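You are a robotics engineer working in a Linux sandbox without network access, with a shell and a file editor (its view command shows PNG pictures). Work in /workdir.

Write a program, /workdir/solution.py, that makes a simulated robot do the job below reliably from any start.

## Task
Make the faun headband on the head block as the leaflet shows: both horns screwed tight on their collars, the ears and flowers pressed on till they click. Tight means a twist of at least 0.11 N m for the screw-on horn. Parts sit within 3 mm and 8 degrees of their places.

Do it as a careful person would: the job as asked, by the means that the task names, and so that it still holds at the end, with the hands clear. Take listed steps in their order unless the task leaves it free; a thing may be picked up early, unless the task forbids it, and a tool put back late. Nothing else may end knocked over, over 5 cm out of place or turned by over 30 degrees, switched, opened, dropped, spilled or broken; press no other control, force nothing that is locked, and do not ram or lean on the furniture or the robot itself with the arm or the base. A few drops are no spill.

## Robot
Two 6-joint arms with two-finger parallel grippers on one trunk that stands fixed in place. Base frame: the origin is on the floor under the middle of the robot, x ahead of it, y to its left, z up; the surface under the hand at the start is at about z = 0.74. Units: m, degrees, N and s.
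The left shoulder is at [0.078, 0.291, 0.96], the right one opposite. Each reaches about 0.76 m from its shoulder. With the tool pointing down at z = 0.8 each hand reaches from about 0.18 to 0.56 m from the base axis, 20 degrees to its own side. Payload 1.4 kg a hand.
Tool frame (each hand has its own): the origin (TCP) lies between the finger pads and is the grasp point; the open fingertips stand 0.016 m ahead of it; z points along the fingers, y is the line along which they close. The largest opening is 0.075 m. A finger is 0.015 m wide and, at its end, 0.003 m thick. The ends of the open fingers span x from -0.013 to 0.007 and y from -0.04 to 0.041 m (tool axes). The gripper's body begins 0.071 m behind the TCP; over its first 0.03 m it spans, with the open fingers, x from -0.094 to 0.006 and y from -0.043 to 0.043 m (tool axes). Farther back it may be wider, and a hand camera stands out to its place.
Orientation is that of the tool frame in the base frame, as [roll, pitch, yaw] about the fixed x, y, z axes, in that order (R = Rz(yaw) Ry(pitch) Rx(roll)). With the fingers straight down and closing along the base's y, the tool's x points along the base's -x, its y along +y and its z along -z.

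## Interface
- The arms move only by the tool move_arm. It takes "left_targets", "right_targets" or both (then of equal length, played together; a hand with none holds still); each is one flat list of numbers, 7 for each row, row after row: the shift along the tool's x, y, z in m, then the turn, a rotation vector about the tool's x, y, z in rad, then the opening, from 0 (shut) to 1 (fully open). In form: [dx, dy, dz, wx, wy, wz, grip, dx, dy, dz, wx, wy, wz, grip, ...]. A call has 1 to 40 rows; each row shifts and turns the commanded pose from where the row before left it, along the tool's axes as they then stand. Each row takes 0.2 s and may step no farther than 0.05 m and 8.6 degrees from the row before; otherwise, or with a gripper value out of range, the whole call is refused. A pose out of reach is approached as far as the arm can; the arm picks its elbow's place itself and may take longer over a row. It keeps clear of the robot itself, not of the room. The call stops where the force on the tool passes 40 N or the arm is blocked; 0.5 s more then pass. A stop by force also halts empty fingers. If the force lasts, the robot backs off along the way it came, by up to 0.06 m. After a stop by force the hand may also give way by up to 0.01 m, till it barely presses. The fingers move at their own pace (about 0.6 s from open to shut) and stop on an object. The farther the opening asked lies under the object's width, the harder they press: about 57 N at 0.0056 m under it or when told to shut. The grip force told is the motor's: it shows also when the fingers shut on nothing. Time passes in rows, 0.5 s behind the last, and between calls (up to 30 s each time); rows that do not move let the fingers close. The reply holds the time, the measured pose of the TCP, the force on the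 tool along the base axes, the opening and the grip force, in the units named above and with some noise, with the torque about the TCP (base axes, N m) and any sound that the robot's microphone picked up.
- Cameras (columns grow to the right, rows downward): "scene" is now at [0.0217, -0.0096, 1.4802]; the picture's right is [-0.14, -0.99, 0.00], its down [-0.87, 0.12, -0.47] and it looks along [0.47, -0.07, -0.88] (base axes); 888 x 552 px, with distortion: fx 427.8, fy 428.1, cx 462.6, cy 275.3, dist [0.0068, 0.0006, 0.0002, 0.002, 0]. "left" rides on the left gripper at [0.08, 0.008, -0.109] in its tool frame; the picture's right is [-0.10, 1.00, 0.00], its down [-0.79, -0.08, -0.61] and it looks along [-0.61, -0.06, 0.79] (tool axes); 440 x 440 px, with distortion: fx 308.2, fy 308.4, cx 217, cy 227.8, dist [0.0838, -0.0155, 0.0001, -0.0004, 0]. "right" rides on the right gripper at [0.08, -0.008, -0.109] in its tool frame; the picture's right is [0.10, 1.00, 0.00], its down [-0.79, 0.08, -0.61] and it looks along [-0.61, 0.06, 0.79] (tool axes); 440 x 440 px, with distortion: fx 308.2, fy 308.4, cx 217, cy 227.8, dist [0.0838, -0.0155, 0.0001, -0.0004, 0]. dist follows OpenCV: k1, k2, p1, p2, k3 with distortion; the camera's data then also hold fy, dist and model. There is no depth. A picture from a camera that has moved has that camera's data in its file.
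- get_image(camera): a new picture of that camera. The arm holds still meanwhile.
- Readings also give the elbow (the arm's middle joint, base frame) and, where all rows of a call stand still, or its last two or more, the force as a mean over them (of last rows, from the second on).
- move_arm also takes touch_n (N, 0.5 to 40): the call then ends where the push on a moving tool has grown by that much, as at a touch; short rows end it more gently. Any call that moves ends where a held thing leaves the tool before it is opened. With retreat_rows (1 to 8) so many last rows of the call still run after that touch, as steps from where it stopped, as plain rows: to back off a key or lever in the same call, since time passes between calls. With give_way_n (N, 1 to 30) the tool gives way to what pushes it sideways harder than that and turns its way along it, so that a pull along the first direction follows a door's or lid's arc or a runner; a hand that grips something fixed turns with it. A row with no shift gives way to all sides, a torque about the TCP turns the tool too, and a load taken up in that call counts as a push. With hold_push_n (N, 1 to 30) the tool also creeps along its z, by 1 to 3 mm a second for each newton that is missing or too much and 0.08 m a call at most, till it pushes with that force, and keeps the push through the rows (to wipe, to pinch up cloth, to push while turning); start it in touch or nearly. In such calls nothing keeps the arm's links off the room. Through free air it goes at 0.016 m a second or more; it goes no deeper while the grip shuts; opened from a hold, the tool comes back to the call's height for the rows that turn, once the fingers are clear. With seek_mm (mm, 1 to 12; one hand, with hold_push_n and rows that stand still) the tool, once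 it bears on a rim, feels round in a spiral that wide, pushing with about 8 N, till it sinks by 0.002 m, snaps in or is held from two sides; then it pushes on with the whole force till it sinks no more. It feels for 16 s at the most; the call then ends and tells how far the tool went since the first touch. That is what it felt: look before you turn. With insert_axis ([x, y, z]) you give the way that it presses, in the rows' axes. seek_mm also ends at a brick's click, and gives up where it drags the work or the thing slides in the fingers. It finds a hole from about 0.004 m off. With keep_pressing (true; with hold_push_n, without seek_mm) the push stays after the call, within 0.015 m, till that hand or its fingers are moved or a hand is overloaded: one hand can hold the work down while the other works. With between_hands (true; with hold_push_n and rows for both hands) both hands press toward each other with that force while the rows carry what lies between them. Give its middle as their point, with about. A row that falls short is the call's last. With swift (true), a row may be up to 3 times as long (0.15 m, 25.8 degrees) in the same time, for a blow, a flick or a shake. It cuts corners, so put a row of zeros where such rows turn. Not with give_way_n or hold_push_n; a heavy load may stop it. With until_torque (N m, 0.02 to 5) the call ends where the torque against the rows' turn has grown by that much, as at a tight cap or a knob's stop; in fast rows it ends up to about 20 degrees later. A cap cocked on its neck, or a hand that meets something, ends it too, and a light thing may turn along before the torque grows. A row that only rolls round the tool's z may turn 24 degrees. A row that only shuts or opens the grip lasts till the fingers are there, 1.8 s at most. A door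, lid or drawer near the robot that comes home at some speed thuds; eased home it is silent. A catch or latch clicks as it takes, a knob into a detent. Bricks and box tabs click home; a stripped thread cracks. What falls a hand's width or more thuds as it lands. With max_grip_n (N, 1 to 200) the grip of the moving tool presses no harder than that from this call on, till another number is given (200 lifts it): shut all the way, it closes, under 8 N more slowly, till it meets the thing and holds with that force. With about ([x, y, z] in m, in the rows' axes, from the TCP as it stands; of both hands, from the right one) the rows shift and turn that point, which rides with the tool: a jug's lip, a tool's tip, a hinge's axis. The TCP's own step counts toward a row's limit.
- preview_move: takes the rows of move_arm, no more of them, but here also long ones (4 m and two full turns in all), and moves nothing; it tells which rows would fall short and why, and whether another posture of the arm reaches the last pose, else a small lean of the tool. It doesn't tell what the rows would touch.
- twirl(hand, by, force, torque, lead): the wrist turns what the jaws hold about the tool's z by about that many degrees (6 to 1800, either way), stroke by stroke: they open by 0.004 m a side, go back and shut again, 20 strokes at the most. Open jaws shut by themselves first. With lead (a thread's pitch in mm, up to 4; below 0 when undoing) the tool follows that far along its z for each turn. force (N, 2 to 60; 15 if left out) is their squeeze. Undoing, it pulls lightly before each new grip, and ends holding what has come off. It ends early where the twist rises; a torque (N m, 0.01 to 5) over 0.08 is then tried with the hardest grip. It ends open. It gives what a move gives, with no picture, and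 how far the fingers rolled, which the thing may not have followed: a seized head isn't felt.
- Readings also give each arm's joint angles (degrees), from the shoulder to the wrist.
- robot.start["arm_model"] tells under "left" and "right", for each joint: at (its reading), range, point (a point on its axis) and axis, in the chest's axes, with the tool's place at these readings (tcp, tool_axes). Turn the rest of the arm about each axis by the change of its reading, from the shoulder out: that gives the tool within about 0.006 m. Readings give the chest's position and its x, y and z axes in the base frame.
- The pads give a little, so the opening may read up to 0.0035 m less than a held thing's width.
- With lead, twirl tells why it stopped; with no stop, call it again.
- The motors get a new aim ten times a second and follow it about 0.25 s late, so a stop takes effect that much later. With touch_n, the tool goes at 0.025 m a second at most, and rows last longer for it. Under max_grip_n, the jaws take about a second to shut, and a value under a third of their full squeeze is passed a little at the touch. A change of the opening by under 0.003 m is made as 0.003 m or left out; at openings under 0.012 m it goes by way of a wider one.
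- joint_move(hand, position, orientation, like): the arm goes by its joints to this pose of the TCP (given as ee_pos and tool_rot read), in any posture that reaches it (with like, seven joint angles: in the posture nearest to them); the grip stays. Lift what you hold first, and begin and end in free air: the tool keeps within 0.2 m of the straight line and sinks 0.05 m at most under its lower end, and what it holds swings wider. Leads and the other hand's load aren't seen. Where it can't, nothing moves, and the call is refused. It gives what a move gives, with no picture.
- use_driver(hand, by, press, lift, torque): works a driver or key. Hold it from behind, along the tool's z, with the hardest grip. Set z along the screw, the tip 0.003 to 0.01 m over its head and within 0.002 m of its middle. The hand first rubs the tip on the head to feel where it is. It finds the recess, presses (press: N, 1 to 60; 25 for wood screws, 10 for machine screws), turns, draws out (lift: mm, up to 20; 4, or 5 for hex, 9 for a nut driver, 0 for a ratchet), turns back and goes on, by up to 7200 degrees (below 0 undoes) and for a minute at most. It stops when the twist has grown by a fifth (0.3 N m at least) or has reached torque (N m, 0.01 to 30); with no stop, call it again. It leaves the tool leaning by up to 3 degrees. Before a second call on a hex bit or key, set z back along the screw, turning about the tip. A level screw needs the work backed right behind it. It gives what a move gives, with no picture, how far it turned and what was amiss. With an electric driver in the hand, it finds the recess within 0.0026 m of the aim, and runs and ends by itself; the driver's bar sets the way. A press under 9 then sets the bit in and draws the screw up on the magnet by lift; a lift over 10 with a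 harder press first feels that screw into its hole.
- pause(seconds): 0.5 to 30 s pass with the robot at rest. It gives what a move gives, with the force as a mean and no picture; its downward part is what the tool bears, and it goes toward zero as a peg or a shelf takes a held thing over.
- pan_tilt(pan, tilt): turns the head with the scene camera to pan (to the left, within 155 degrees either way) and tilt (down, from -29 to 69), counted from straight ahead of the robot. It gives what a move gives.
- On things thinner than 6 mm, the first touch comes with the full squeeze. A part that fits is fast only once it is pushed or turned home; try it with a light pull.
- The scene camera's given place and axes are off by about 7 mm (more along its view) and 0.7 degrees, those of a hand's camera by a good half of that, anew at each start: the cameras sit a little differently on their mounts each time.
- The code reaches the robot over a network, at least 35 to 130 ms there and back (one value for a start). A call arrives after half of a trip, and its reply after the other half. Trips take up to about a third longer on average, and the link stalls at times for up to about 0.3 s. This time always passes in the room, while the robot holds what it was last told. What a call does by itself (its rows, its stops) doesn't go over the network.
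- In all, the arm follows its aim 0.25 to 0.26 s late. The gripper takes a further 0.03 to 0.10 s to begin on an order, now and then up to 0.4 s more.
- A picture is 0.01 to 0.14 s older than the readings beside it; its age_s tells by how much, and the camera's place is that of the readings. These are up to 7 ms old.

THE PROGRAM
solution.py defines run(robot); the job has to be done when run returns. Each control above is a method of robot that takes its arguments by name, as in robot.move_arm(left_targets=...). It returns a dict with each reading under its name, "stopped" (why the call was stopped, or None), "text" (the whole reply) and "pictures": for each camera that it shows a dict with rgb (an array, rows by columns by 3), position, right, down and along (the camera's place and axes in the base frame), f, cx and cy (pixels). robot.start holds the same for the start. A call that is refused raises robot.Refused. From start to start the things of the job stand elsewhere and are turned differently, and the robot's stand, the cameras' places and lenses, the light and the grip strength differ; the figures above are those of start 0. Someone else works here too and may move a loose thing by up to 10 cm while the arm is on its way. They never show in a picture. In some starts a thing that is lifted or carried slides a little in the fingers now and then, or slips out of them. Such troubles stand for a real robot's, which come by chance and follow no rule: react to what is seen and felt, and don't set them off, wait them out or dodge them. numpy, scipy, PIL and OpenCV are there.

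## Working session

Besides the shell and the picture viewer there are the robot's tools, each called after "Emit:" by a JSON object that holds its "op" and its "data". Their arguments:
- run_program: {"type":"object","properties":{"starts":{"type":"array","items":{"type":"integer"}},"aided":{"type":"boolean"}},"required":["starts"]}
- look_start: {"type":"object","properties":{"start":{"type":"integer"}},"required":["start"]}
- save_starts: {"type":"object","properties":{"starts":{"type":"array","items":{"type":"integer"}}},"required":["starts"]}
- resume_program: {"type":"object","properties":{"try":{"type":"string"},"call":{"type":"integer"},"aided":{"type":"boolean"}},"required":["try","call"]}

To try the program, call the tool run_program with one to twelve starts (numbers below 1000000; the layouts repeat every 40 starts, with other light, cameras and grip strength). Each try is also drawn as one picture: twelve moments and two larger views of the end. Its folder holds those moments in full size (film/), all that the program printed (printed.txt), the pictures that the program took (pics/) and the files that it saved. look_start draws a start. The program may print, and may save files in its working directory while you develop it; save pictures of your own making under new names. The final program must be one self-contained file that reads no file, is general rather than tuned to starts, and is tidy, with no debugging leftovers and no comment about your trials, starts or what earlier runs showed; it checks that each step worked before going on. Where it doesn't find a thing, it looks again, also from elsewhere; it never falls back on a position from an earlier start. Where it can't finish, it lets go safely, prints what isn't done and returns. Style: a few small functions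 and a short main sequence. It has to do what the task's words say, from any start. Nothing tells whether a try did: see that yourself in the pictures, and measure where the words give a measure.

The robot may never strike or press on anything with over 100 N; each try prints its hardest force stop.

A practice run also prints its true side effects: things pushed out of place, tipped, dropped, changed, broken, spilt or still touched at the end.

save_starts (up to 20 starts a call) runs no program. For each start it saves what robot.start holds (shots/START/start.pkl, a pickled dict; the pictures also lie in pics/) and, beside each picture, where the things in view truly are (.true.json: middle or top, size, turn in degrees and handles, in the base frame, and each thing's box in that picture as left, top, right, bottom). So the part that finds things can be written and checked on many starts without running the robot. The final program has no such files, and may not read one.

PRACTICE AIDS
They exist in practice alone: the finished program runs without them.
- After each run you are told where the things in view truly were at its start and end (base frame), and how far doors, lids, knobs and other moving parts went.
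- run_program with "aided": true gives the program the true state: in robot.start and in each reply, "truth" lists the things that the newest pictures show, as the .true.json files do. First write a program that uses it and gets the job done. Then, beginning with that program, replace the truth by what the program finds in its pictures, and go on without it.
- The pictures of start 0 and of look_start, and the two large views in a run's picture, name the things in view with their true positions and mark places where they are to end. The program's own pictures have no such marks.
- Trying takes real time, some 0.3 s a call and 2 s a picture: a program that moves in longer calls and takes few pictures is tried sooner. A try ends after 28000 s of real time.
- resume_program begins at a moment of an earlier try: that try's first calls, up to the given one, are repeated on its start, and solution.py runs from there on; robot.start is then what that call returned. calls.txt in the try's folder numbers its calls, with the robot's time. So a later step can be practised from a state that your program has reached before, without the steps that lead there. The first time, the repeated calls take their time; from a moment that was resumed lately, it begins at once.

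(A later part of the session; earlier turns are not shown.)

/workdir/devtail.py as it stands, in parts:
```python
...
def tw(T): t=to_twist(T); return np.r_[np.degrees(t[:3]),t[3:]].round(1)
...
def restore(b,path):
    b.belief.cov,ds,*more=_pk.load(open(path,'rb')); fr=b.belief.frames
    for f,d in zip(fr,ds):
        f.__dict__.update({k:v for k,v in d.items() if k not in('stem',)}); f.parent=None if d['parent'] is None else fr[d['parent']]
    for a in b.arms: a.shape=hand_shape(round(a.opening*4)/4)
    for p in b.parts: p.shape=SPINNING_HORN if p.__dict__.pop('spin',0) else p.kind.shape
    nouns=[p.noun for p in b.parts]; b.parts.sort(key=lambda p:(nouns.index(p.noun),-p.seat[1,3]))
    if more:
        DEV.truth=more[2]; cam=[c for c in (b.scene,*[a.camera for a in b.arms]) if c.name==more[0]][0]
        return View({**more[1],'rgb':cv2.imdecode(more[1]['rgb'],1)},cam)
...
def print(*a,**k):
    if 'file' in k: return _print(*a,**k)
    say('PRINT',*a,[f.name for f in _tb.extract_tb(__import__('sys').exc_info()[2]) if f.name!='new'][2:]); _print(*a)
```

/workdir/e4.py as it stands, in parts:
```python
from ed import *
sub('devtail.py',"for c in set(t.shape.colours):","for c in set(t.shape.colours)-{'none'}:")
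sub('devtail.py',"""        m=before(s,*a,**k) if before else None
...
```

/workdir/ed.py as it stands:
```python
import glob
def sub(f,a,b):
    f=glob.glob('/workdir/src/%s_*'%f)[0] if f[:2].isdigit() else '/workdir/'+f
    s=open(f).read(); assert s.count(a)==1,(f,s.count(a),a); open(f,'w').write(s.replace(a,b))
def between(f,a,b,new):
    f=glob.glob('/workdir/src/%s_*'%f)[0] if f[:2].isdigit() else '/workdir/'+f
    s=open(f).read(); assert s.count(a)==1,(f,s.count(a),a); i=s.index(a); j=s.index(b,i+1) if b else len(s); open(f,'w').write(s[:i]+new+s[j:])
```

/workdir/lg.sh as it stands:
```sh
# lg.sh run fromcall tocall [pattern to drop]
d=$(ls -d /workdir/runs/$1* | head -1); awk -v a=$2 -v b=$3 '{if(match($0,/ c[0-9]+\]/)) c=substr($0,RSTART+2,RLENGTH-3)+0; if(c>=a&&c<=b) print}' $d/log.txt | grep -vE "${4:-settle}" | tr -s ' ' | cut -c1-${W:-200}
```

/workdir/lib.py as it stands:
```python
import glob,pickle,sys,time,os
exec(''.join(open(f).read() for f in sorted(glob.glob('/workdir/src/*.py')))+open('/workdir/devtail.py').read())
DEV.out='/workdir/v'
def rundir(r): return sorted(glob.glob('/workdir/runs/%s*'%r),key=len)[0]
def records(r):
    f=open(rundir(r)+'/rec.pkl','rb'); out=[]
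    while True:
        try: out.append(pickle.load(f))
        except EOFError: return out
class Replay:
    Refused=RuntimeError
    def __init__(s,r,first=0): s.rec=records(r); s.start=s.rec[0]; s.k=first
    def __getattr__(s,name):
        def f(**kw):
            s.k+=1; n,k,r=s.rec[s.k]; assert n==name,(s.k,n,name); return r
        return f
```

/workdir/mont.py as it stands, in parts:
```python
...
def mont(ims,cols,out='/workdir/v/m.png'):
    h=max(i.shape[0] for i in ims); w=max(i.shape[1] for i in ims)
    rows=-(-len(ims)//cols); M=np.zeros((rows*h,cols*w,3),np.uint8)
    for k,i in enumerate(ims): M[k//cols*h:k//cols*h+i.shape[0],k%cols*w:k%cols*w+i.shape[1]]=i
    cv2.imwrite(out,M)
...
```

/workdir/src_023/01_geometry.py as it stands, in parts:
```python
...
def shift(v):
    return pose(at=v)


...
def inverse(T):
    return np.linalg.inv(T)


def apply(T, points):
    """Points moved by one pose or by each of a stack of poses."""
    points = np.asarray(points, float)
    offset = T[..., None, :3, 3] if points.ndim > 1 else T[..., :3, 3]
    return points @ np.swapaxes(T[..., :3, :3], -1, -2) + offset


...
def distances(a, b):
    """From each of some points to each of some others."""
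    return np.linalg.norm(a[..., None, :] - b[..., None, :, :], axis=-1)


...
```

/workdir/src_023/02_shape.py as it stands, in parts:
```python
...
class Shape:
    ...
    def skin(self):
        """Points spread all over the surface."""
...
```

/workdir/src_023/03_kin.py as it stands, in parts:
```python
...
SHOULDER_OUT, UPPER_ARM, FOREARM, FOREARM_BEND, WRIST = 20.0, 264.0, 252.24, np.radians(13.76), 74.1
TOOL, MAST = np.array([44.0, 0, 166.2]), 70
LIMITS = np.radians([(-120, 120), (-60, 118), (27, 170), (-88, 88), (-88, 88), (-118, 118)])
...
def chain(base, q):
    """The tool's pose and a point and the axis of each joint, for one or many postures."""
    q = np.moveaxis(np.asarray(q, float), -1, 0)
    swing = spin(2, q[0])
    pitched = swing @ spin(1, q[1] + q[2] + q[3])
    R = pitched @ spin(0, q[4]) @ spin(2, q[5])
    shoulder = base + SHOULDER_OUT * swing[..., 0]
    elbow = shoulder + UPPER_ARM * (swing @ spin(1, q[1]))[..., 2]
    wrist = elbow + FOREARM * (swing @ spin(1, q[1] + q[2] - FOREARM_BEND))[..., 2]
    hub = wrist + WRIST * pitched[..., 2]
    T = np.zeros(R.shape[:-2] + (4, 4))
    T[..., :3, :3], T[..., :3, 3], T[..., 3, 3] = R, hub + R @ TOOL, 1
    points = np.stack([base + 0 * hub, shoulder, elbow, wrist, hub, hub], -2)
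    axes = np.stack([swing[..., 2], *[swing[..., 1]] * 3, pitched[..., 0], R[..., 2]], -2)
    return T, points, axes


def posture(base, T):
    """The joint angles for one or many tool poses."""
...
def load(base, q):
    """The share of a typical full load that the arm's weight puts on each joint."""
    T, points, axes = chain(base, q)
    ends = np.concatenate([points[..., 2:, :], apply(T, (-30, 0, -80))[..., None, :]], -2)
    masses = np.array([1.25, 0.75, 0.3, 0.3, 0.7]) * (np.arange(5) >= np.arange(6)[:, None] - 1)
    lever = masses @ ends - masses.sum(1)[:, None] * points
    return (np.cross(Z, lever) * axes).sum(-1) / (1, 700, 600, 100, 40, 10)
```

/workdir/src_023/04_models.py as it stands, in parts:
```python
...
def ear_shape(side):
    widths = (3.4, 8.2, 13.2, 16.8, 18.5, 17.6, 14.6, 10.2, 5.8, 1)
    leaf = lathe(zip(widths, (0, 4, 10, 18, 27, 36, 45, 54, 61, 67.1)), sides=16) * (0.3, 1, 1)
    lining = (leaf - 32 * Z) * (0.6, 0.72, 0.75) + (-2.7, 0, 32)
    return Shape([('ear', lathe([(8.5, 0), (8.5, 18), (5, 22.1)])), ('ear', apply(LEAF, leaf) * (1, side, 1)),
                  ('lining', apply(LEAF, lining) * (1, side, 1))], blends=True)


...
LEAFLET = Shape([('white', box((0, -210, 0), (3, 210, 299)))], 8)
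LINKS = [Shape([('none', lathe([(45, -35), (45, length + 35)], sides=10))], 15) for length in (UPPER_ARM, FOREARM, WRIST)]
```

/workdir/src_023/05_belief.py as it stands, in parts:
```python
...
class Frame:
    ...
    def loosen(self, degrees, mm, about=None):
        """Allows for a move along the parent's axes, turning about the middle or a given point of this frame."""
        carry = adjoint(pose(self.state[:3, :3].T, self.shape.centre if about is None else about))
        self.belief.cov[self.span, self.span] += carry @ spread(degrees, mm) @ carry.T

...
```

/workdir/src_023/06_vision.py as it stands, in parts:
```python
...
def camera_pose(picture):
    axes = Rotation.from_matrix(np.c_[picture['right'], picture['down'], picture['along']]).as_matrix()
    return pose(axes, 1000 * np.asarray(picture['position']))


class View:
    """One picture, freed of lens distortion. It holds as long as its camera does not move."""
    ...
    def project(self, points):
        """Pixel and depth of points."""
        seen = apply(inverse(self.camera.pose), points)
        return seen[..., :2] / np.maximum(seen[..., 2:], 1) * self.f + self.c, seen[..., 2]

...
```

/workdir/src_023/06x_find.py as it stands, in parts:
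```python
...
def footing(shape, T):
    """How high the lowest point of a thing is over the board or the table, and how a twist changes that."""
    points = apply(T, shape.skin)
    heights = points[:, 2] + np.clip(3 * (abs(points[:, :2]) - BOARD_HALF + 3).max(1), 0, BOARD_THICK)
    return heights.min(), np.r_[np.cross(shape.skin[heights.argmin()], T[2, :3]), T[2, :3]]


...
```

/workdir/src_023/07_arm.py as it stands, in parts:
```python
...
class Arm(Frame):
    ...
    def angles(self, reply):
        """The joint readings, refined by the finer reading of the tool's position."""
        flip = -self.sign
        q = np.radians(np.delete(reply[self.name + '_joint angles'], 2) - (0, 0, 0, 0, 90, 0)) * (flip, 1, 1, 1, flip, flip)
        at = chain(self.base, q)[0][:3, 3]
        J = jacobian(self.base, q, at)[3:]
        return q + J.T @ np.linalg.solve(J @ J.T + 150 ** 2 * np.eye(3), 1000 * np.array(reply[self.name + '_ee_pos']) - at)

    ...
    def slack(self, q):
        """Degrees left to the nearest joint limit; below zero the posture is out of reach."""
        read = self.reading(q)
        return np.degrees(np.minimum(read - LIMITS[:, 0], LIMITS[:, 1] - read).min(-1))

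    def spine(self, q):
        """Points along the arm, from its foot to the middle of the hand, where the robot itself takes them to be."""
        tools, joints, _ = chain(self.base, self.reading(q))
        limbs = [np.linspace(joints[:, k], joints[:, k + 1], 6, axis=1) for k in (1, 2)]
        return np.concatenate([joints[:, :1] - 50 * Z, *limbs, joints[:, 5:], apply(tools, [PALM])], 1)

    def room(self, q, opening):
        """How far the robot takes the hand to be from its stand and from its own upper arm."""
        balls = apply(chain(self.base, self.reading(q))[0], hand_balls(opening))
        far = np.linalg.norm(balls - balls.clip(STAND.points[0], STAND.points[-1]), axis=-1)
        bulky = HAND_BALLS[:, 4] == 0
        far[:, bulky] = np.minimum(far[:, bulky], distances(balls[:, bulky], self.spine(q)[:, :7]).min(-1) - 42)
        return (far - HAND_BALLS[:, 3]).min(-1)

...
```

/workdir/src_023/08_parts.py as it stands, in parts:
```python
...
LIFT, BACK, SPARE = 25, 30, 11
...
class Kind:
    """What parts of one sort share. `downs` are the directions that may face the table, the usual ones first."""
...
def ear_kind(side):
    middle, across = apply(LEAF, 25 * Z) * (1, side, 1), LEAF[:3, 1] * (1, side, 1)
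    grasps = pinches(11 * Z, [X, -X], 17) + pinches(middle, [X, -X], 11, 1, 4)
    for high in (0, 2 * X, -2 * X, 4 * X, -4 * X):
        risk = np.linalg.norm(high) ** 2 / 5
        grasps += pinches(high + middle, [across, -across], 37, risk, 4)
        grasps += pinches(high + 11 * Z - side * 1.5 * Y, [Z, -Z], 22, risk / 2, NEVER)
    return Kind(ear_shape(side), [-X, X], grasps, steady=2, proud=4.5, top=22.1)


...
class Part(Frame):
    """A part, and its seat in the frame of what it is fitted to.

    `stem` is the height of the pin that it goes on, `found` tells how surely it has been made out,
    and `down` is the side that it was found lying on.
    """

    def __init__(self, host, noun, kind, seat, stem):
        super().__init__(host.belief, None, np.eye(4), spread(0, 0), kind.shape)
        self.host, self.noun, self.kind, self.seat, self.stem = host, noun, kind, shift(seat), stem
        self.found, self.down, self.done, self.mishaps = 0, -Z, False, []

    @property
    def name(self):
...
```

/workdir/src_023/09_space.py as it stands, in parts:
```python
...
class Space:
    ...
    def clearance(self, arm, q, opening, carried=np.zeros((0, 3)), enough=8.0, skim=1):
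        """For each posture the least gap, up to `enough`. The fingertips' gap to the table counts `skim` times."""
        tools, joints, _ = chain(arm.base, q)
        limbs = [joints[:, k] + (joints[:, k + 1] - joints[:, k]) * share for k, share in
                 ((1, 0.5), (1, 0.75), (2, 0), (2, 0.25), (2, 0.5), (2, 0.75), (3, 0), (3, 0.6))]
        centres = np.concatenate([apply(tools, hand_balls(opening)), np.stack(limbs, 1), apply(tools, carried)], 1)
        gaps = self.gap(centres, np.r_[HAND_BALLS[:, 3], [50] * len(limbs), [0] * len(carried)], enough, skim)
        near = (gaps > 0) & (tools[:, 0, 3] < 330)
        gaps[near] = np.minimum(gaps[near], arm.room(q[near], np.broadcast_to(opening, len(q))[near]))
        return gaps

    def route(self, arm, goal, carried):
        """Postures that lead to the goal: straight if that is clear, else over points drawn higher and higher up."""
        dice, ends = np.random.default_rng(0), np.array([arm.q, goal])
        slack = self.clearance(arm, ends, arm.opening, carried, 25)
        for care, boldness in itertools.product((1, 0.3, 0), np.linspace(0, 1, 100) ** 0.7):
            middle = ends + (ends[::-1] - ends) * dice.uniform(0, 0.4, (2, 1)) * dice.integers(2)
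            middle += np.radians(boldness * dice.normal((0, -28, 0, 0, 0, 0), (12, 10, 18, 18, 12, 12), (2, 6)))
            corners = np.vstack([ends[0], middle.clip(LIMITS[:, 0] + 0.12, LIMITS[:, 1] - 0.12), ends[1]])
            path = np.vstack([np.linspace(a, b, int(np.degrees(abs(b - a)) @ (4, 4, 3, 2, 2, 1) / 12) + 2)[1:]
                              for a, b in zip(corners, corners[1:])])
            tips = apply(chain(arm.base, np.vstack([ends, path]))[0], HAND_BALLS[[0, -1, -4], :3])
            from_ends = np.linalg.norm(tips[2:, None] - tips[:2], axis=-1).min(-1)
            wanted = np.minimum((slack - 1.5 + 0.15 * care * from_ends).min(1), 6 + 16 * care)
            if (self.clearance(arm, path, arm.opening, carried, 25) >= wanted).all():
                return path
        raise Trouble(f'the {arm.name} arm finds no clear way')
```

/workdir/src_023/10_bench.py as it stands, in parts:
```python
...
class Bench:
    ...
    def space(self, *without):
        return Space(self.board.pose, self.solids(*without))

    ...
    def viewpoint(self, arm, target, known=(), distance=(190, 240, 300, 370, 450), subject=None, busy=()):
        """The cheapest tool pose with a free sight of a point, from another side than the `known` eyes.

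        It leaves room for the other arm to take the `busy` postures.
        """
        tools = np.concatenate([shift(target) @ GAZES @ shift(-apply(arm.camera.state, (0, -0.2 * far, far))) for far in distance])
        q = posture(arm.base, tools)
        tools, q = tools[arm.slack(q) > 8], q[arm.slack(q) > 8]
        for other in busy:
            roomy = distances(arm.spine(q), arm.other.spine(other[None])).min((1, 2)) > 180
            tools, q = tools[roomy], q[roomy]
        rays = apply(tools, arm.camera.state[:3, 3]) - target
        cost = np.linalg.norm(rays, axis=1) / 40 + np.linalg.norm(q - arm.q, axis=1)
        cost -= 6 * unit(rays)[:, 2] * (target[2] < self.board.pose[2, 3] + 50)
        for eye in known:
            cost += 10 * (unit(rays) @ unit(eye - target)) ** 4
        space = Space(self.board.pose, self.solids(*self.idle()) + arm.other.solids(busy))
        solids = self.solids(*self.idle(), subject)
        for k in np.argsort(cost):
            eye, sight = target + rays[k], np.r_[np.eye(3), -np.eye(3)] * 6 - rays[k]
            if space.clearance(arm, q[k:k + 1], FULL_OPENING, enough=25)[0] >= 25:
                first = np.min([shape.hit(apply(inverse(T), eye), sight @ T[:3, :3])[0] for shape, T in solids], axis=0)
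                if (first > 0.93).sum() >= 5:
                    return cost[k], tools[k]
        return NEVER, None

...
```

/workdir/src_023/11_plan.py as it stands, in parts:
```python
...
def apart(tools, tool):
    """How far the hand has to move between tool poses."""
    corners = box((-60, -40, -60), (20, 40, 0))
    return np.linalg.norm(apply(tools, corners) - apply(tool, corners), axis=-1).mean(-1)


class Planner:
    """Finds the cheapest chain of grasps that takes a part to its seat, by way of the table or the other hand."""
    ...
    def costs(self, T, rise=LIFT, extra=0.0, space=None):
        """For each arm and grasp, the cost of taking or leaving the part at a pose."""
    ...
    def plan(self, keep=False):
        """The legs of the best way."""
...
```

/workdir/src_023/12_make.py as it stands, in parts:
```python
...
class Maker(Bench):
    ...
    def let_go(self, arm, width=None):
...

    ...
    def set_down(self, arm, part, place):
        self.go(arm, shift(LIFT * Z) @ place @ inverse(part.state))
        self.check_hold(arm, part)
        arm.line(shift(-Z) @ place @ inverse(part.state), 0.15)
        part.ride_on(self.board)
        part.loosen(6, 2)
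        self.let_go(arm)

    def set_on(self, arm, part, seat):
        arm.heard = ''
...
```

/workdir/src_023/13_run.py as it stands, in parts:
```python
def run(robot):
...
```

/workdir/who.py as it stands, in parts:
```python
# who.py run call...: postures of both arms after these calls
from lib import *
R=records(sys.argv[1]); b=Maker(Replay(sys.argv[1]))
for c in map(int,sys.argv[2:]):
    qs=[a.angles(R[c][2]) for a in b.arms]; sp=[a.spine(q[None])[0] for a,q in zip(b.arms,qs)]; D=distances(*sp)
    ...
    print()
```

```bash
cd /workdir && sed -i "s/^for c in map(int,sys.argv\[2:\]):/for c in [c for c in map(int,sys.argv[2:]) if 'left_ee_pos' in R[c][2]]:/; s/^    print()$/    sys.stdout.write('\\\\n')/" who.py && sed -i "s/^from lib import \*/from lib import *\nfrom lib import _print as print/" who.py;  python who.py 023_start0 984 985 986 | tr -s ' '; python who.py 023_start7 357 358 359 361| tr -s ' '; python who.py 023_start13 435 436 437 439| tr -s ' '; grep -E "CHECKPOINT|STROKE|IS_HOME" runs/023_start7/log.txt | tr -s ' '| head -8; grep -B3 -m1 "FAILED" runs/023_start*/log.txt | grep " pic" | awk 'NR%1==0' | tr -s ' ' | sed 's/runs.023_//; s/.log.txt//' | cut -c1-170 | grep -A1 -E "." | tail -14
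```

```text
984 spine 495.0 13 0 | l [-35 38 102 43 -15 81] tcp [413 158 799] wr [ 377 79 1021] cam [435 204 938] | r [-53 0 89 73 3 0] tcp [ 231 -540 1046] wr [ 218 -509 1288] cam [ 164 -442 1133] 
986 spine 483.0 13 0 | l [-37 41 101 42 -20 78] tcp [414 159 787] wr [ 375 66 1002] cam [431 194 930] | r [-53 0 89 73 3 0] tcp [ 231 -540 1046] wr [ 218 -509 1288] cam [ 164 -442 1133] 
357 spine 466.0 3 10 | l [55 0 90 76 3 -1] tcp [ 227 526 1043] wr [ 210 517 1286] cam [ 159 435 1138] | r [40 57 69 52 48 87] tcp [489 -63 791] wr [ 424 4 1009] cam [391 47 808] 
359 spine 466.0 2 11 | l [55 0 90 76 3 -1] tcp [ 227 526 1043] wr [ 210 517 1286] cam [ 159 435 1138] | r [40 58 70 47 49 88] tcp [502 -57 784] wr [ 424 4 1000] cam [404 53 798] 
361 spine 449.0 2 11 | l [55 0 90 76 3 -1] tcp [ 227 526 1043] wr [ 210 517 1286] cam [ 159 435 1138] | r [42 56 68 53 50 91] tcp [488 -44 806] wr [ 411 20 1021] cam [390 66 818] 
435 spine 503.0 13 0 | l [-34 33 110 34 -14 87] tcp [413 166 798] wr [ 358 103 1022] cam [433 218 934] | r [-56 1 89 75 2 -1] tcp [ 217 -541 1042] wr [ 211 -520 1285] cam [ 155 -445 1135] 
437 spine 497.0 13 0 | l [-34 35 112 28 -17 87] tcp [421 163 783] wr [ 355 99 1003] cam [433 212 922] | r [-56 1 89 75 2 -1] tcp [ 217 -541 1042] wr [ 211 -520 1285] cam [ 155 -445 1135] 
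439 spine 489.0 13 0 | l [-36 31 110 34 -17 85] tcp [416 154 813] wr [ 350 91 1034] cam [427 205 952] | r [-56 1 89 75 2 -1] tcp [ 217 -541 1042] wr [ 211 -520 1285] cam [ 155 -445 1135] 
[ 125.3 c45] CHECKPOINT survey
[ 188.1 c77] IS_HOME headband True [-0. -0. -0.1 0.4 0.1 -0.1] band [-0. -0. -0.1 0.4 0.1 -0.1] head [ 0.2 0.1 -0.2]
[ 188.1 c77] CHECKPOINT headband cpu 42
[ 279.0 c125] IS_HOME left collar True [ 0.5 0.7 -89.9 -0. 0.8 0.6] band [ 0.3 0. -0.1 0.1 0.1 -0.1] head [ 0.1 -0. -0.1]
[ 279.0 c125] CHECKPOINT left collar cpu 55
[ 355.4 c168] IS_HOME right collar True [-1.2 -0.6 75.2 0.7 -0.7 0.7] band [ 0.1 0.1 0.1 -0. 0.5 -0.4] head [ 0.2 0.1 -0.3]
[ 355.4 c168] CHECKPOINT right collar cpu 66
[ 609.0 c260] IS_HOME left horn False [ -0.3 -0.7 -52.7 -0.1 0.9 6.4] band [ 0. -0.1 -0.3 -0.1 0.4 -0.1] head [-0.2 0.2 0.3]
start0-[ 711.7 c329] pic108 right fix [-0.1 -0. 0.1 0.2 0.4 0.8] head:0.94 headband:0.76 Lcollar:0.95 Rcollar:0.68 Rhorn:0.71
start1-[ 732.1 c316] pic108 right fix [ 0.1 0. -0.1 0.1 -0.4 -0.4] head:0.92 headband:0.75 Lcollar:0.95 Rcollar:0.81 Rhorn:0.72
start10-[ 577.8 c266] pic95 left fix [-0.1 -0.1 0. -0.3 0.4 0.7] head:0.94 headband:0.75 Lcollar:0.82 Rcollar:0.73 Lhorn:0.82
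start11-[ 545.3 c234] pic88 left fix [-0.1 0. 0.4 1.4 1.1 0.7] head:1.00 headband:0.75 Lcollar:0.67 Rcollar:0.89 Lhorn:0.80
start13-[ 541.9 c247] pic95 left fix [-0. 0. 0.2 -0.2 0.5 0.1] head:0.95 headband:0.70 Lcollar:0.49 Rcollar:0.30 Lhorn:0.78
start2-[ 713.7 c345] pic129 left fix [ 0.1 0.1 -0.2 0.2 -0.7 -0.5] head:0.94 headband:0.73 Lcollar:0.84 Rcollar:0.42 Lhorn:0.68
start3-[ 866.0 c425] pic142 left fix [-0. 0. 0.2 1. 0.3 -0. ] head:0.67 headband:0.59 Lcollar:0.90 Rcollar:0.63 Lhorn:0.67
start4-[ 607.8 c316] pic118 right fix [-0.1 -0. -0. -0.1 0.4 0.8] head:0.97 headband:0.85 Lcollar:0.78 Rcollar:0.82 Rhorn:0.77
start5-[ 579.7 c263] pic103 right fix [ 0. 0. 0.1 -0.1 0.1 -0.2] head:1.00 headband:0.81 Lcollar:0.84 Rcollar:0.63 Lhorn:0.72
start6-[ 503.7 c235] pic90 left fix [-0.1 0. 0.2 0.9 0.6 0.7] head:1.00 headband:0.54 Lcollar:0.83 Rcollar:0.57 Lhorn:0.91
start7-[ 637.1 c270] pic102 left fix [-0.1 -0.1 0. -0.4 0.4 0.5] head:0.78 headband:0.66 Lcollar:0.75 Rcollar:0.85 Lhorn:0.75
start9-[ 611.6 c270] pic103 left fix [ 0.2 0. -0. -0.3 -0.7 -0.7] head:0.90 headband:0.75 Lcollar:0.93 Rcollar:0.78 Lhorn:0.76
```

```bash
cd /workdir && cat > w1.py <<'EOF'
from lib import *
from mont import mont
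ims=[]
def mark(v,a,q,im,sc):
    T,J,ax=chain(a.base,q)
    for p,c in [(J[3],(0,0,255)),(J[4],(0,255,0))]+[(J[4]-d*ax[4],(0,255,255)) for d in (20,40,60,80,100,120)]:
        uv=v.project(p)[0]; cv2.circle(im,tuple(((uv+.5)*sc).astype(int)),2,c,-1)
    return v.project(J[4])
b=Maker(Replay('023_start0')); cands=[]
for s in (0,5,2):
  for f in glob.glob(f'runs/023_start{s}/lk*.pkl')[::2]:
    d=pickle.load(open(f,'rb'))
    if d[2]=='scene': continue
    v=restore(b,f); a=v.camera.parent.other; T,J,ax=chain(a.base,a.q); uv,z=v.project(np.array([J[4],J[4]-110*ax[4]]))
    if (z>100).all() and (abs(uv-220)<200).all(): cands.append((np.linalg.norm(uv[0]-uv[1]),f))
cands.sort(reverse=True); print(len(cands)); seen=[]
for l,f in cands:
    if any(abs(l-x)<2 for x in seen): continue
    seen.append(l); v=restore(b,f); a=v.camera.parent.other; im=(255*(v.rgb[:,:,::-1]/255)**0.6).astype(np.uint8).copy(); mark(v,a,a.q,im,1); ims.append(np.ascontiguousarray(im[::-1,::-1]))
    if len(ims)==4: break
b=Maker(Replay('023_start0')); pic=b.robot.start['pictures']['scene']; b.scene.state=camera_pose(pic); v=View(pic,b.scene)
im=cv2.resize((255*(v.rgb[:,:,::-1]/255)**0.6).astype(np.uint8),None,fx=2,fy=2)
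for a in b.arms:
    uv,_=mark(v,a,a.q,im,2); x,y=np.clip((uv*2).astype(int),220,(1776-220,1104-220)); ims.append(im[y-220:y+220,x-220:x+220])
mont(ims,3)
EOF
python w1.py
```

```text
26
```

View /workdir/v/m.png

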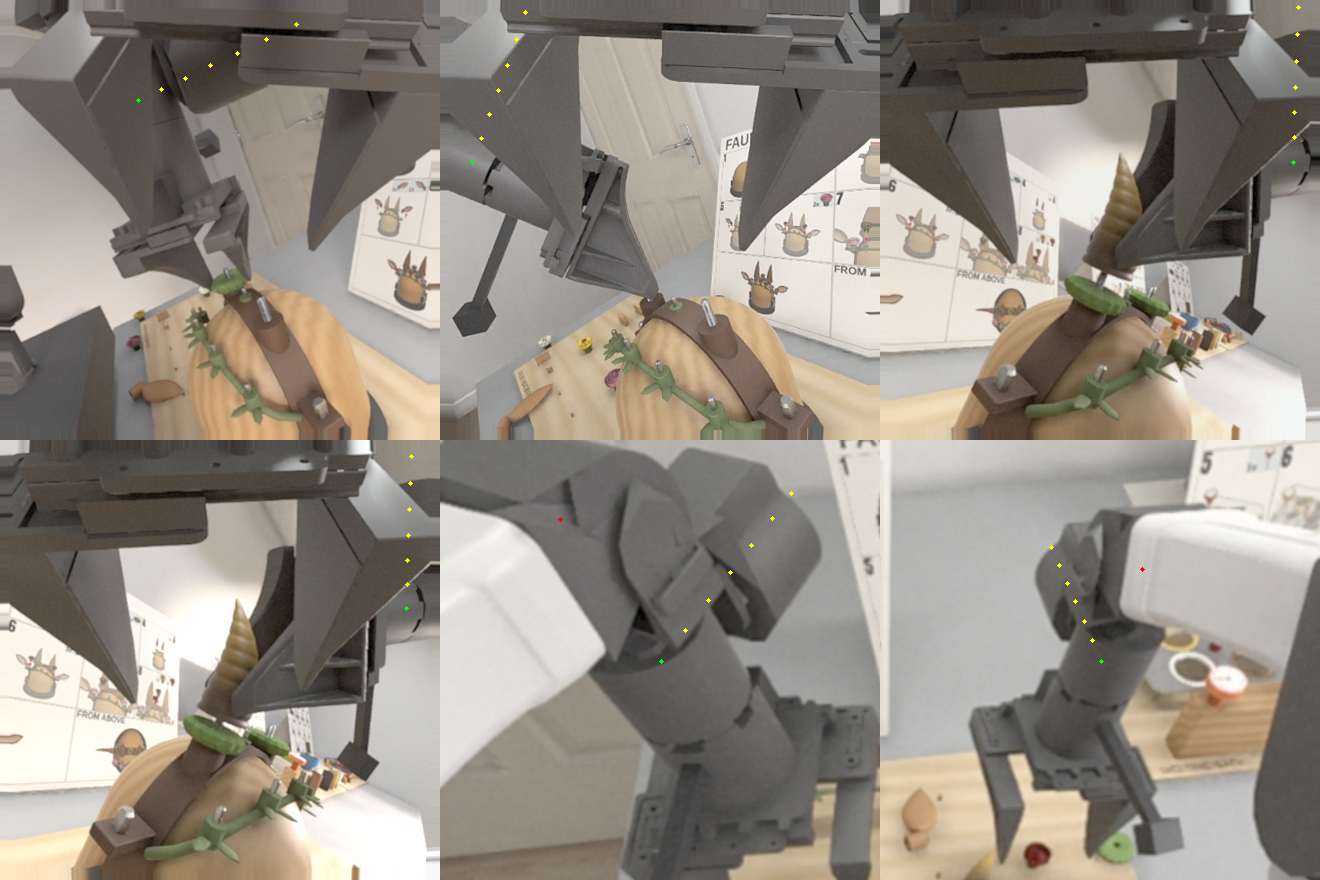

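```bash
cd /workdir && head -4 p3.py > p4.py && cat >> p4.py <<'EOF'
from scipy.optimize import differential_evolution
qa=[s[2] for s in D]; qb=[s[3] for s in D]; lab=list(lab)
for s in (0,1,2,3,4,5,6,7,9,10,11,13):
    R=records(f'023_start{s}')
    for n,k,r in R[1:]:
        if n=='move_arm' and not isinstance(r,str): qa.append(A['right'].angles(r)); qb.append(A['left'].angles(r)); lab.append(-1 if 'other arm' in r['text'] else 0)
lab=np.array(lab); TA,JA,XA=chain(A['right'].base,np.array(qa)); TB,JB,XB=chain(A['left'].base,np.array(qb))
near=distances(A['right'].spine(np.array(qa)),A['left'].spine(np.array(qb))).min((1,2))<250
near[len(D):]&=(lab[len(D):]<0)|(np.arange(len(lab)-len(D))%4==0)
TA,JA,XA,TB,JB,XB,lab=[x[near] for x in (TA,JA,XA,TB,JB,XB,lab)]; print(len(lab),(lab<0).sum())
def body(T,J,Xs,p):
    return np.concatenate([np.linspace(J[:,1],J[:,2],6,axis=1),np.linspace(J[:,2],J[:,3],6,axis=1),J[:,4:5],(J[:,4]-p[1]*Xs[:,4])[:,None],apply(T,[(p[3],0,p[4]),(86,0,-120)])],1)
def gap(p):
    r=np.r_[np.full(13,p[0]),p[2],p[5],p[6]]
    return (distances(body(TA,JA,XA,p),body(TB,JB,XB,p))-r-r[:,None]).min((1,2))
def loss(p): g=gap(p); return np.sqrt(np.where(lab>0,g+1,np.where(lab<0,abs(g)-8,1-g)).clip(0)+1).sum()-len(lab)
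r=differential_evolution(loss,[(20,80),(40,120),(20,90),(-60,20),(-150,-40),(30,100),(-30,60)],seed=0,maxiter=60,popsize=8,tol=1e-4); g=gap(r.x)
print(r.x.round(),round(r.fun,1),np.sort(g[lab==0])[:6].round(),np.sort(g[lab>0])[::-1][:8].round(),np.unique(g[lab<0].round()))
EOF
timeout 550 python p4.py | tr -s ' '
```

```text
915 36
[ 49. 60. 52. -35. -79. 63. 7.] 76.6 [-16. -16. -11. -7. -6. -5.] [26. 23. 13. 4. 3. 1. 0. -0.] [-2. -1. 3. 19. 20. 23. 24. 49. 52.]
```

```bash
cd /workdir && cat > e5.py <<'EOF'
from ed import *
sub('03',"TOOL, MAST = np.array([44.0, 0, 166.2]), 70","TOOL, WRIST_MOTOR, MAST = np.array([44.0, 0, 166.2]), 70, 70")
sub('03',"shoulder, elbow, wrist, hub, hub], -2)","shoulder, elbow, wrist, hub - WRIST_MOTOR * pitched[..., 0], hub], -2)")
sub('03',"points[..., 2:, :], apply","points[..., [2, 3, 5, 5], :], apply")
sub('04',"(UPPER_ARM, FOREARM, WRIST)]","(UPPER_ARM, FOREARM, 85, 60)]")
sub('07',"joints[:, 5:], apply","joints[:, 4:], apply")
sub('09',"(3, 0), (3, 0.6))]","(3, 0), (4, 0), (4, 0.8))]")
sub('10',"min((1, 2)) > 180","min((1, 2)) > 175")
EOF
python e5.py; W=170 sh lg.sh 023_start0 380 520 "settle|   off| pic|File|~~|^ *(if|px|KeyE|return|r=|\^)|^$|fingers" | grep -A14 -m1 "left ear" | head -16; echo; W=170 sh lg.sh 023_start5 290 312 "settle|   off| pic|File|~~|^ *(if|px|KeyE|return|r=|\^)|^$" | tail -9
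```

```text
[ 889.1 c386] adopt [('left ear', 485.0, 351.0, 754.0, 91)] missing [] top 0.88
[ 889.1 c386] PLAN left ear left w22 [-0.97 -0.26 0. ] table | left w22 [-0.71 -0.71 0. ] air | right w37 [1. 0. 0.] seat 0
[ 916.9 c399] GRABBED left ear left [-0.4 0.8 0.4 -1.4 -0.1 0.4]
[ 916.9 c399] PLAN left ear left w22 [-0.97 -0.25 -0.02] table | left w22 [-0.71 -0.71 0. ] air | right w37 [1. 0. 0.] seat 0
[ 947.8 c409] adopt [('left ear', 500.0, 231.0, 754.0, 91)] missing [] top 0.85
[ 947.8 c409] PLAN left ear left w22 [-0.97 -0.26 0. ] table | left w22 [-0.71 -0.71 0. ] air | right w37 [1. 0. 0.] seat 0
[ 979.9 c422] GRABBED left ear left [ 0.6 2. 1.4 -2.1 1. 0.2]
[ 979.9 c422] PLAN left ear left w22 [-0.97 -0.23 -0.03] table | left w22 [-0.71 -0.71 0. ] air | right w37 [1. 0. 0.] seat 0
[1008.1 c432] adopt [('left ear', 502.0, 230.0, 754.0, 91)] missing [] top 0.85
[1008.1 c432] PLAN left ear left w22 [-0.97 -0.26 0. ] table | left w22 [-0.71 -0.71 0. ] air | right w37 [1. 0. 0.] seat 0
[1039.9 c445] GRABBED left ear left [ 2. 1.3 2.9 -2. 0.1 0.2]
[1039.9 c445] PLAN left ear left w22 [-0.98 -0.21 -0.01] table | left w22 [-0.71 -0.71 0. ] air | right w37 [1. 0. 0.] seat 0
[1068.7 c455] adopt [('left ear', 502.0, 229.0, 754.0, 91)] missing [] top 0.84
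[1068.7 c455] PLAN left ear left w22 [-0.97 -0.26 0. ] table | left w22 [-0.71 -0.71 0. ] air | right w37 [1. 0. 0.] seat 0
[1099.6 c468] GRABBED left ear left [ 0.1 0.9 3. -1.8 0.7 0. ]

[ 664.9 c298] adopt [('left ear', 221.0, 288.0, 754.0, 92)] missing [] top 0.83
[ 664.9 c298] TOUCH left ear left 37 [ 0. -0.25 0.97 -1. 0. 0. ]
[ 692.4 c304] fingers left (0, 30) -> 34.8 26.6
[ 694.5 c306] GRABBED left ear left [-1.4 -0.2 -0.5 -2.7 0.4 0.3]
[ 694.5 c306] PLAN left ear left w37 [-1. -0.01 0. ] table | right w22 [-0.97 0.26 0. ] air | left w37 [ 0.26 -0.86 -0.45] seat 0
[ 694.5 c306] PRINT left ear: the left arm finds no clear way ['carry', 'set_down', 'go', 'route']
[ 721.4 c307] PLAN left ear left w37 [-1. -0.01 0. ] table | right w22 [-0.97 0.26 0. ] air | left w37 [ 0.26 -0.86 -0.45] seat 0
[ 721.4 c307] PRINT left ear: the left arm finds no clear way ['carry', 'set_down', 'go', 'route']
[ 745.4 c308] PLAN left ear left w37 [-1. -0.01 0. ] table | right w22 [-0.97 0.26 0. ] air | left w37 [ 0.26 -0.86 -0.45] seat 0
```

```bash
cd /workdir && cat >> lib.py <<'EOF'
def at_call(r,call):
    """the state at the last look before this call, after studying it"""
    import re
    n=[int(m[2]) for m in re.finditer(r' c(\d+)\]  pic(\d+)',open(rundir(r)+'/log.txt').read()) if int(m[1])<=call][-1]
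    b=Maker(Replay(r)); v=restore(b,f'{rundir(r)}/lk{n}.pkl'); return b,v,n
def named(b,name): return [p for p in b.parts if p.name==name][0]
print=_print
EOF
cat > d1.py <<'EOF'
from lib import *
b,v,n=at_call('023_start0',438); p=named(b,'left ear'); P=Planner(b,p); legs=P.plan(); g=legs[1].grasp
print(n,[(l.arm.name,l.where) for l in legs],tw(inverse(legs[0].end)@p.pose))
for T in (p.pose,legs[0].end):
    a=legs[1].arm; q=posture(a.base,np.array([T@P.grasps.tools[g]@shift(-k*Z) for k in(0,12,30)]))
    print(P.costs(T)[:,g],P.costs(T).min(),a.slack(q),P.space.clearance(a,q,P.grasps.widths[g]+SPARE,enough=7,skim=5),footing(p.shape,inverse(b.board.pose)@T)[0],T[2,:3])
b,v,n=at_call('023_start5',306); p=named(b,'left ear'); a=p.parent; P=Planner(b,p); leg=P.plan(keep=True)[0]
goal=posture(a.base,shift(LIFT*Z)@leg.end@inverse(p.state)); carried=apply(p.state,p.shape.skin[::10]); S=b.space(a,p)
print(np.degrees([a.q,goal]),S.clearance(a,np.array([a.q,goal]),a.opening,carried,25),S.clearance(a,np.linspace(a.q,goal,12),a.opening,carried,25),a.room(np.linspace(a.q,goal,12),a.opening))
EOF
python d1.py
```

```text
138 [('left', 'table'), ('left', 'air'), ('right', 'seat')] [ 28.8  -2.1   6.9   1.1  16.3 -10.9]
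[inf inf] 1.0838396753549668 [49.29 47.57 45.22] [-6.65 -0.58  7.  ] -0.298270312688107 [ 0.99 -0.12 -0.  ]
[2.71  inf] 1.100204962457609 [50.9  48.66 45.5 ] [7. 7. 7.] 0.163102625829465 [1. 0. 0.]
[[-16.81  10.51 145.41  30.87  -3.34  37.87]
 [-52.96  68.81  40.66  69.74  -0.08 -97.71]] [-1.84 24.97] [ -1.84 -14.36 -23.06 -22.57 -23.24 -22.68 -16.15  -6.33   9.3   25.    25.    24.97] [ 15.76  43.94  57.12  69.51  80.71  90.49  98.76 105.4  110.35 113.52 114.83 114.23]
```

```bash
cd /workdir && cat > e6.py <<'EOF'
from ed import *
sub('08',"Kind(ear_shape(side), [-X, X], grasps","Kind(ear_shape(side), [(x, 0.12 * side, 0) for x in (-1, 1)], grasps")
sub('12',"""        part.loosen(6, 2)
        self.let_go(arm)
""","""        part.loosen(6, 2)
        part.tried.append(arm.pose)
        self.let_go(arm)
""")
import subprocess; subprocess.run("sed -i 's/for mishap in self.part.mishaps/for tool in self.part.tried/; s/apart(tools, mishap)/apart(tools, tool)/; s/mishaps/tried/g' src/*.py",shell=True)
sub('08',"""    and `down` is the side that it was found lying on.
""","""    `down` is the side that it was found lying on, and `tried` lists tool poses that are better not used again.
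""")
sub('devtail.py',"    for p in b.parts: p.shape=","    for p in b.parts: p.tried=p.__dict__.pop('mishaps',p.tried)\n    for p in b.parts: p.shape=")
sub('09',"""            middle = ends + (ends[::-1] - ends) * dice.uniform(0, 0.4, (2, 1)) * dice.integers(2)
            middle += np.radians(boldness * dice.normal((0, -28, 0, 0, 0, 0), (12, 10, 18, 18, 12, 12), (2, 6)))
""","""            lifts, bends, inward = dice.integers(2, size=3)
            lifted = [shift(lifts * boldness * dice.normal(130 * Z, (35, 35, 60))) @ T for T in chain(arm.base, ends)[0]]
            middle = posture(arm.base, np.array(lifted))
            middle += (middle[::-1] - middle) * dice.uniform(0, 0.4 * inward, (2, 1))
            middle += np.radians(bends * boldness * dice.normal((0, -28, 0, 0, 0, 0), (12, 10, 18, 18, 12, 12), (2, 6)))
""")
EOF
python e6.py; cat >> d1.py <<'EOF'
t0=time.time(); print(len(S.route(a,goal,carried)),time.time()-t0)
EOF
python d1.py | tail -1; W=140 sh lg.sh 023_start2 150 214 "settle|fingers| pic" | tail -22;  W=140 sh lg.sh 023_start3 290 349 "settle|fingers| pic" | tail -18
```

```text
115 6.190007209777832
[ 312.9 c150] off [ 0.6 -0. 120.2 0.1 0.7 20.1]
[ 315.2 c153] off [ 0.6 -0. 120.1 0.1 0.6 20.1]
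[ 320.8 c157] off [ -5.3 -1.9 119.2 3.1 3.1 20.6]
[ 324.6 c160] off [ 0.1 0.4 119.9 2.3 -1.8 20.7]
[ 341.0 c172] off [ 0.9 0.3 120.2 -0. -1.4 19.6]
[ 356.7 c184] off [ 2.8 1.9 120. -0.6 -1.2 19.5]
[ 375.7 c197] off [ -2.6 -1.5 119.7 6.5 1.9 20.3]
[ 379.1 c200] off [ 0.1 0. 119.8 -0.2 -0.7 21.2]
[ 383.8 c204] off [ 0.3 -0.1 120.3 -0.3 0.2 19.9]
[ 388.7 c207] off [ -1.1 -1.7 120.4 8.7 3.4 20. ]
[ 391.9 c210] off [ 0.3 0. 119.7 0.6 -0.2 21. ]
[ 396.7 c213] off [ -1.7 -1.7 120.5 6.9 3.6 20.1]
[ 396.7 c213] PRINT right collar: it does not go onto its pin ['carry', 'set_on', 'lower']
[ 400.1 c214] PLAN right collar right w40 [ 0.13 -0.55 -0.83] seat 135
[ 645.7 c291] off [-0.6 0.5 -0.7 0.1 0.1 10. ]
[ 659.1 c301] off [-0.8 1.5 -0.3 0.5 1.3 11.8]
[ 675.1 c313] off [-1. 0.8 0.4 -0.3 1.6 10.3]
[ 693.5 c326] off [ 1.3 -4.6 1. -0.4 3.6 8.9]
[ 698.2 c329] off [ 0.4 1.1 0.7 -1.8 -4.5 10.9]
[ 714.6 c341] off [ 0.6 -0.8 1. -1.3 -1.1 8.5]
[ 719.6 c345] off [ 0.7 -1. 0.5 0.2 -0.6 10.3]
[ 723.5 c348] off [-0.6 -1. -1.5 1.8 -1.8 9.5]
[ 723.5 c348] PRINT left horn: it does not go onto its pin ['carry', 'set_on', 'lower']
[ 728.3 c349] PLAN left horn right w32 [ 0.03 0.86 -0.51] seat 0
```

```bash
cd /workdir && ls && wc -l src/*.py && cat mk.sh t4.py
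```

```text
a1.py
a2.py
a3.py
a4.py
a5.py
a6.py
a7.py
a8.py
ba0.py
c1.py
c2.py
c3.py
c4.py
c5.py
col.py
col2.py
col3.py
cov.py
cov2.py
cov3.py
d1.py
dev.py
devtail.py
e.py
e1.py
e2.py
e3.py
e4.py
e5.py
e6.py
ed.py
ex1.py
ex2.py
ex3.py
ex3b.py
ex4.py
exlib.py
f1.py
f2.py
fake.py
fits.pkl
g1.pkl
g1.py
g2.pkl
g2.py
g3.py
h1.py
h2.py
hand.pkl
k1.py
k2.py
k3.py
k4.py
k5.py
kin.py
lay.py
layouts.pkl
lg.sh
lib.py
lm.py
mk.sh
models.py
mont.py
off1.py
oldtones
om.py
p1.py
p2.py
p3.py
p4.py
pics
plot.py
rgbs.pkl
rp.py
runs
s1.py
s1.sh
s2.py
s3.py
s4.py
s5.py
shots
solution.py
src
src_021
src_023
src_v1
src_v2
start0
syn.py
t1.py
t2.py
t3.py
t4.py
t5.py
t6.py
t7.py
tones_all.pkl
truth.py
v
vw.py
w1.py
who.py
zoom.py
   91 src/01_geometry.py
   83 src/02_shape.py
   64 src/03_kin.py
  124 src/04_models.py
   89 src/05_belief.py
  238 src/06_vision.py
   72 src/06x_find.py
  210 src/07_arm.py
  162 src/08_parts.py
   85 src/09_space.py
  238 src/10_bench.py
  155 src/11_plan.py
  286 src/12_make.py
   13 src/13_run.py
 1910 total
cd /workdir; cat src/*.py devtail.py $1 > solution.py
_run=run; _fit=Maker.fit_on
def _fit_on(s,p):
    try: _fit(s,p)
    except Exception as e:
        print('FAILED',repr(e)); say(_tb.format_exc()[-400:] if not isinstance(e,Trouble) else ''); s.recover(); s.clear_away()
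        if p is s.band: raise
Maker.fit_on=_fit_on
def run(robot):
    try: _run(Spy(robot))
    except Exception: say(_tb.format_exc()); _print(_tb.format_exc()[-100:])
```

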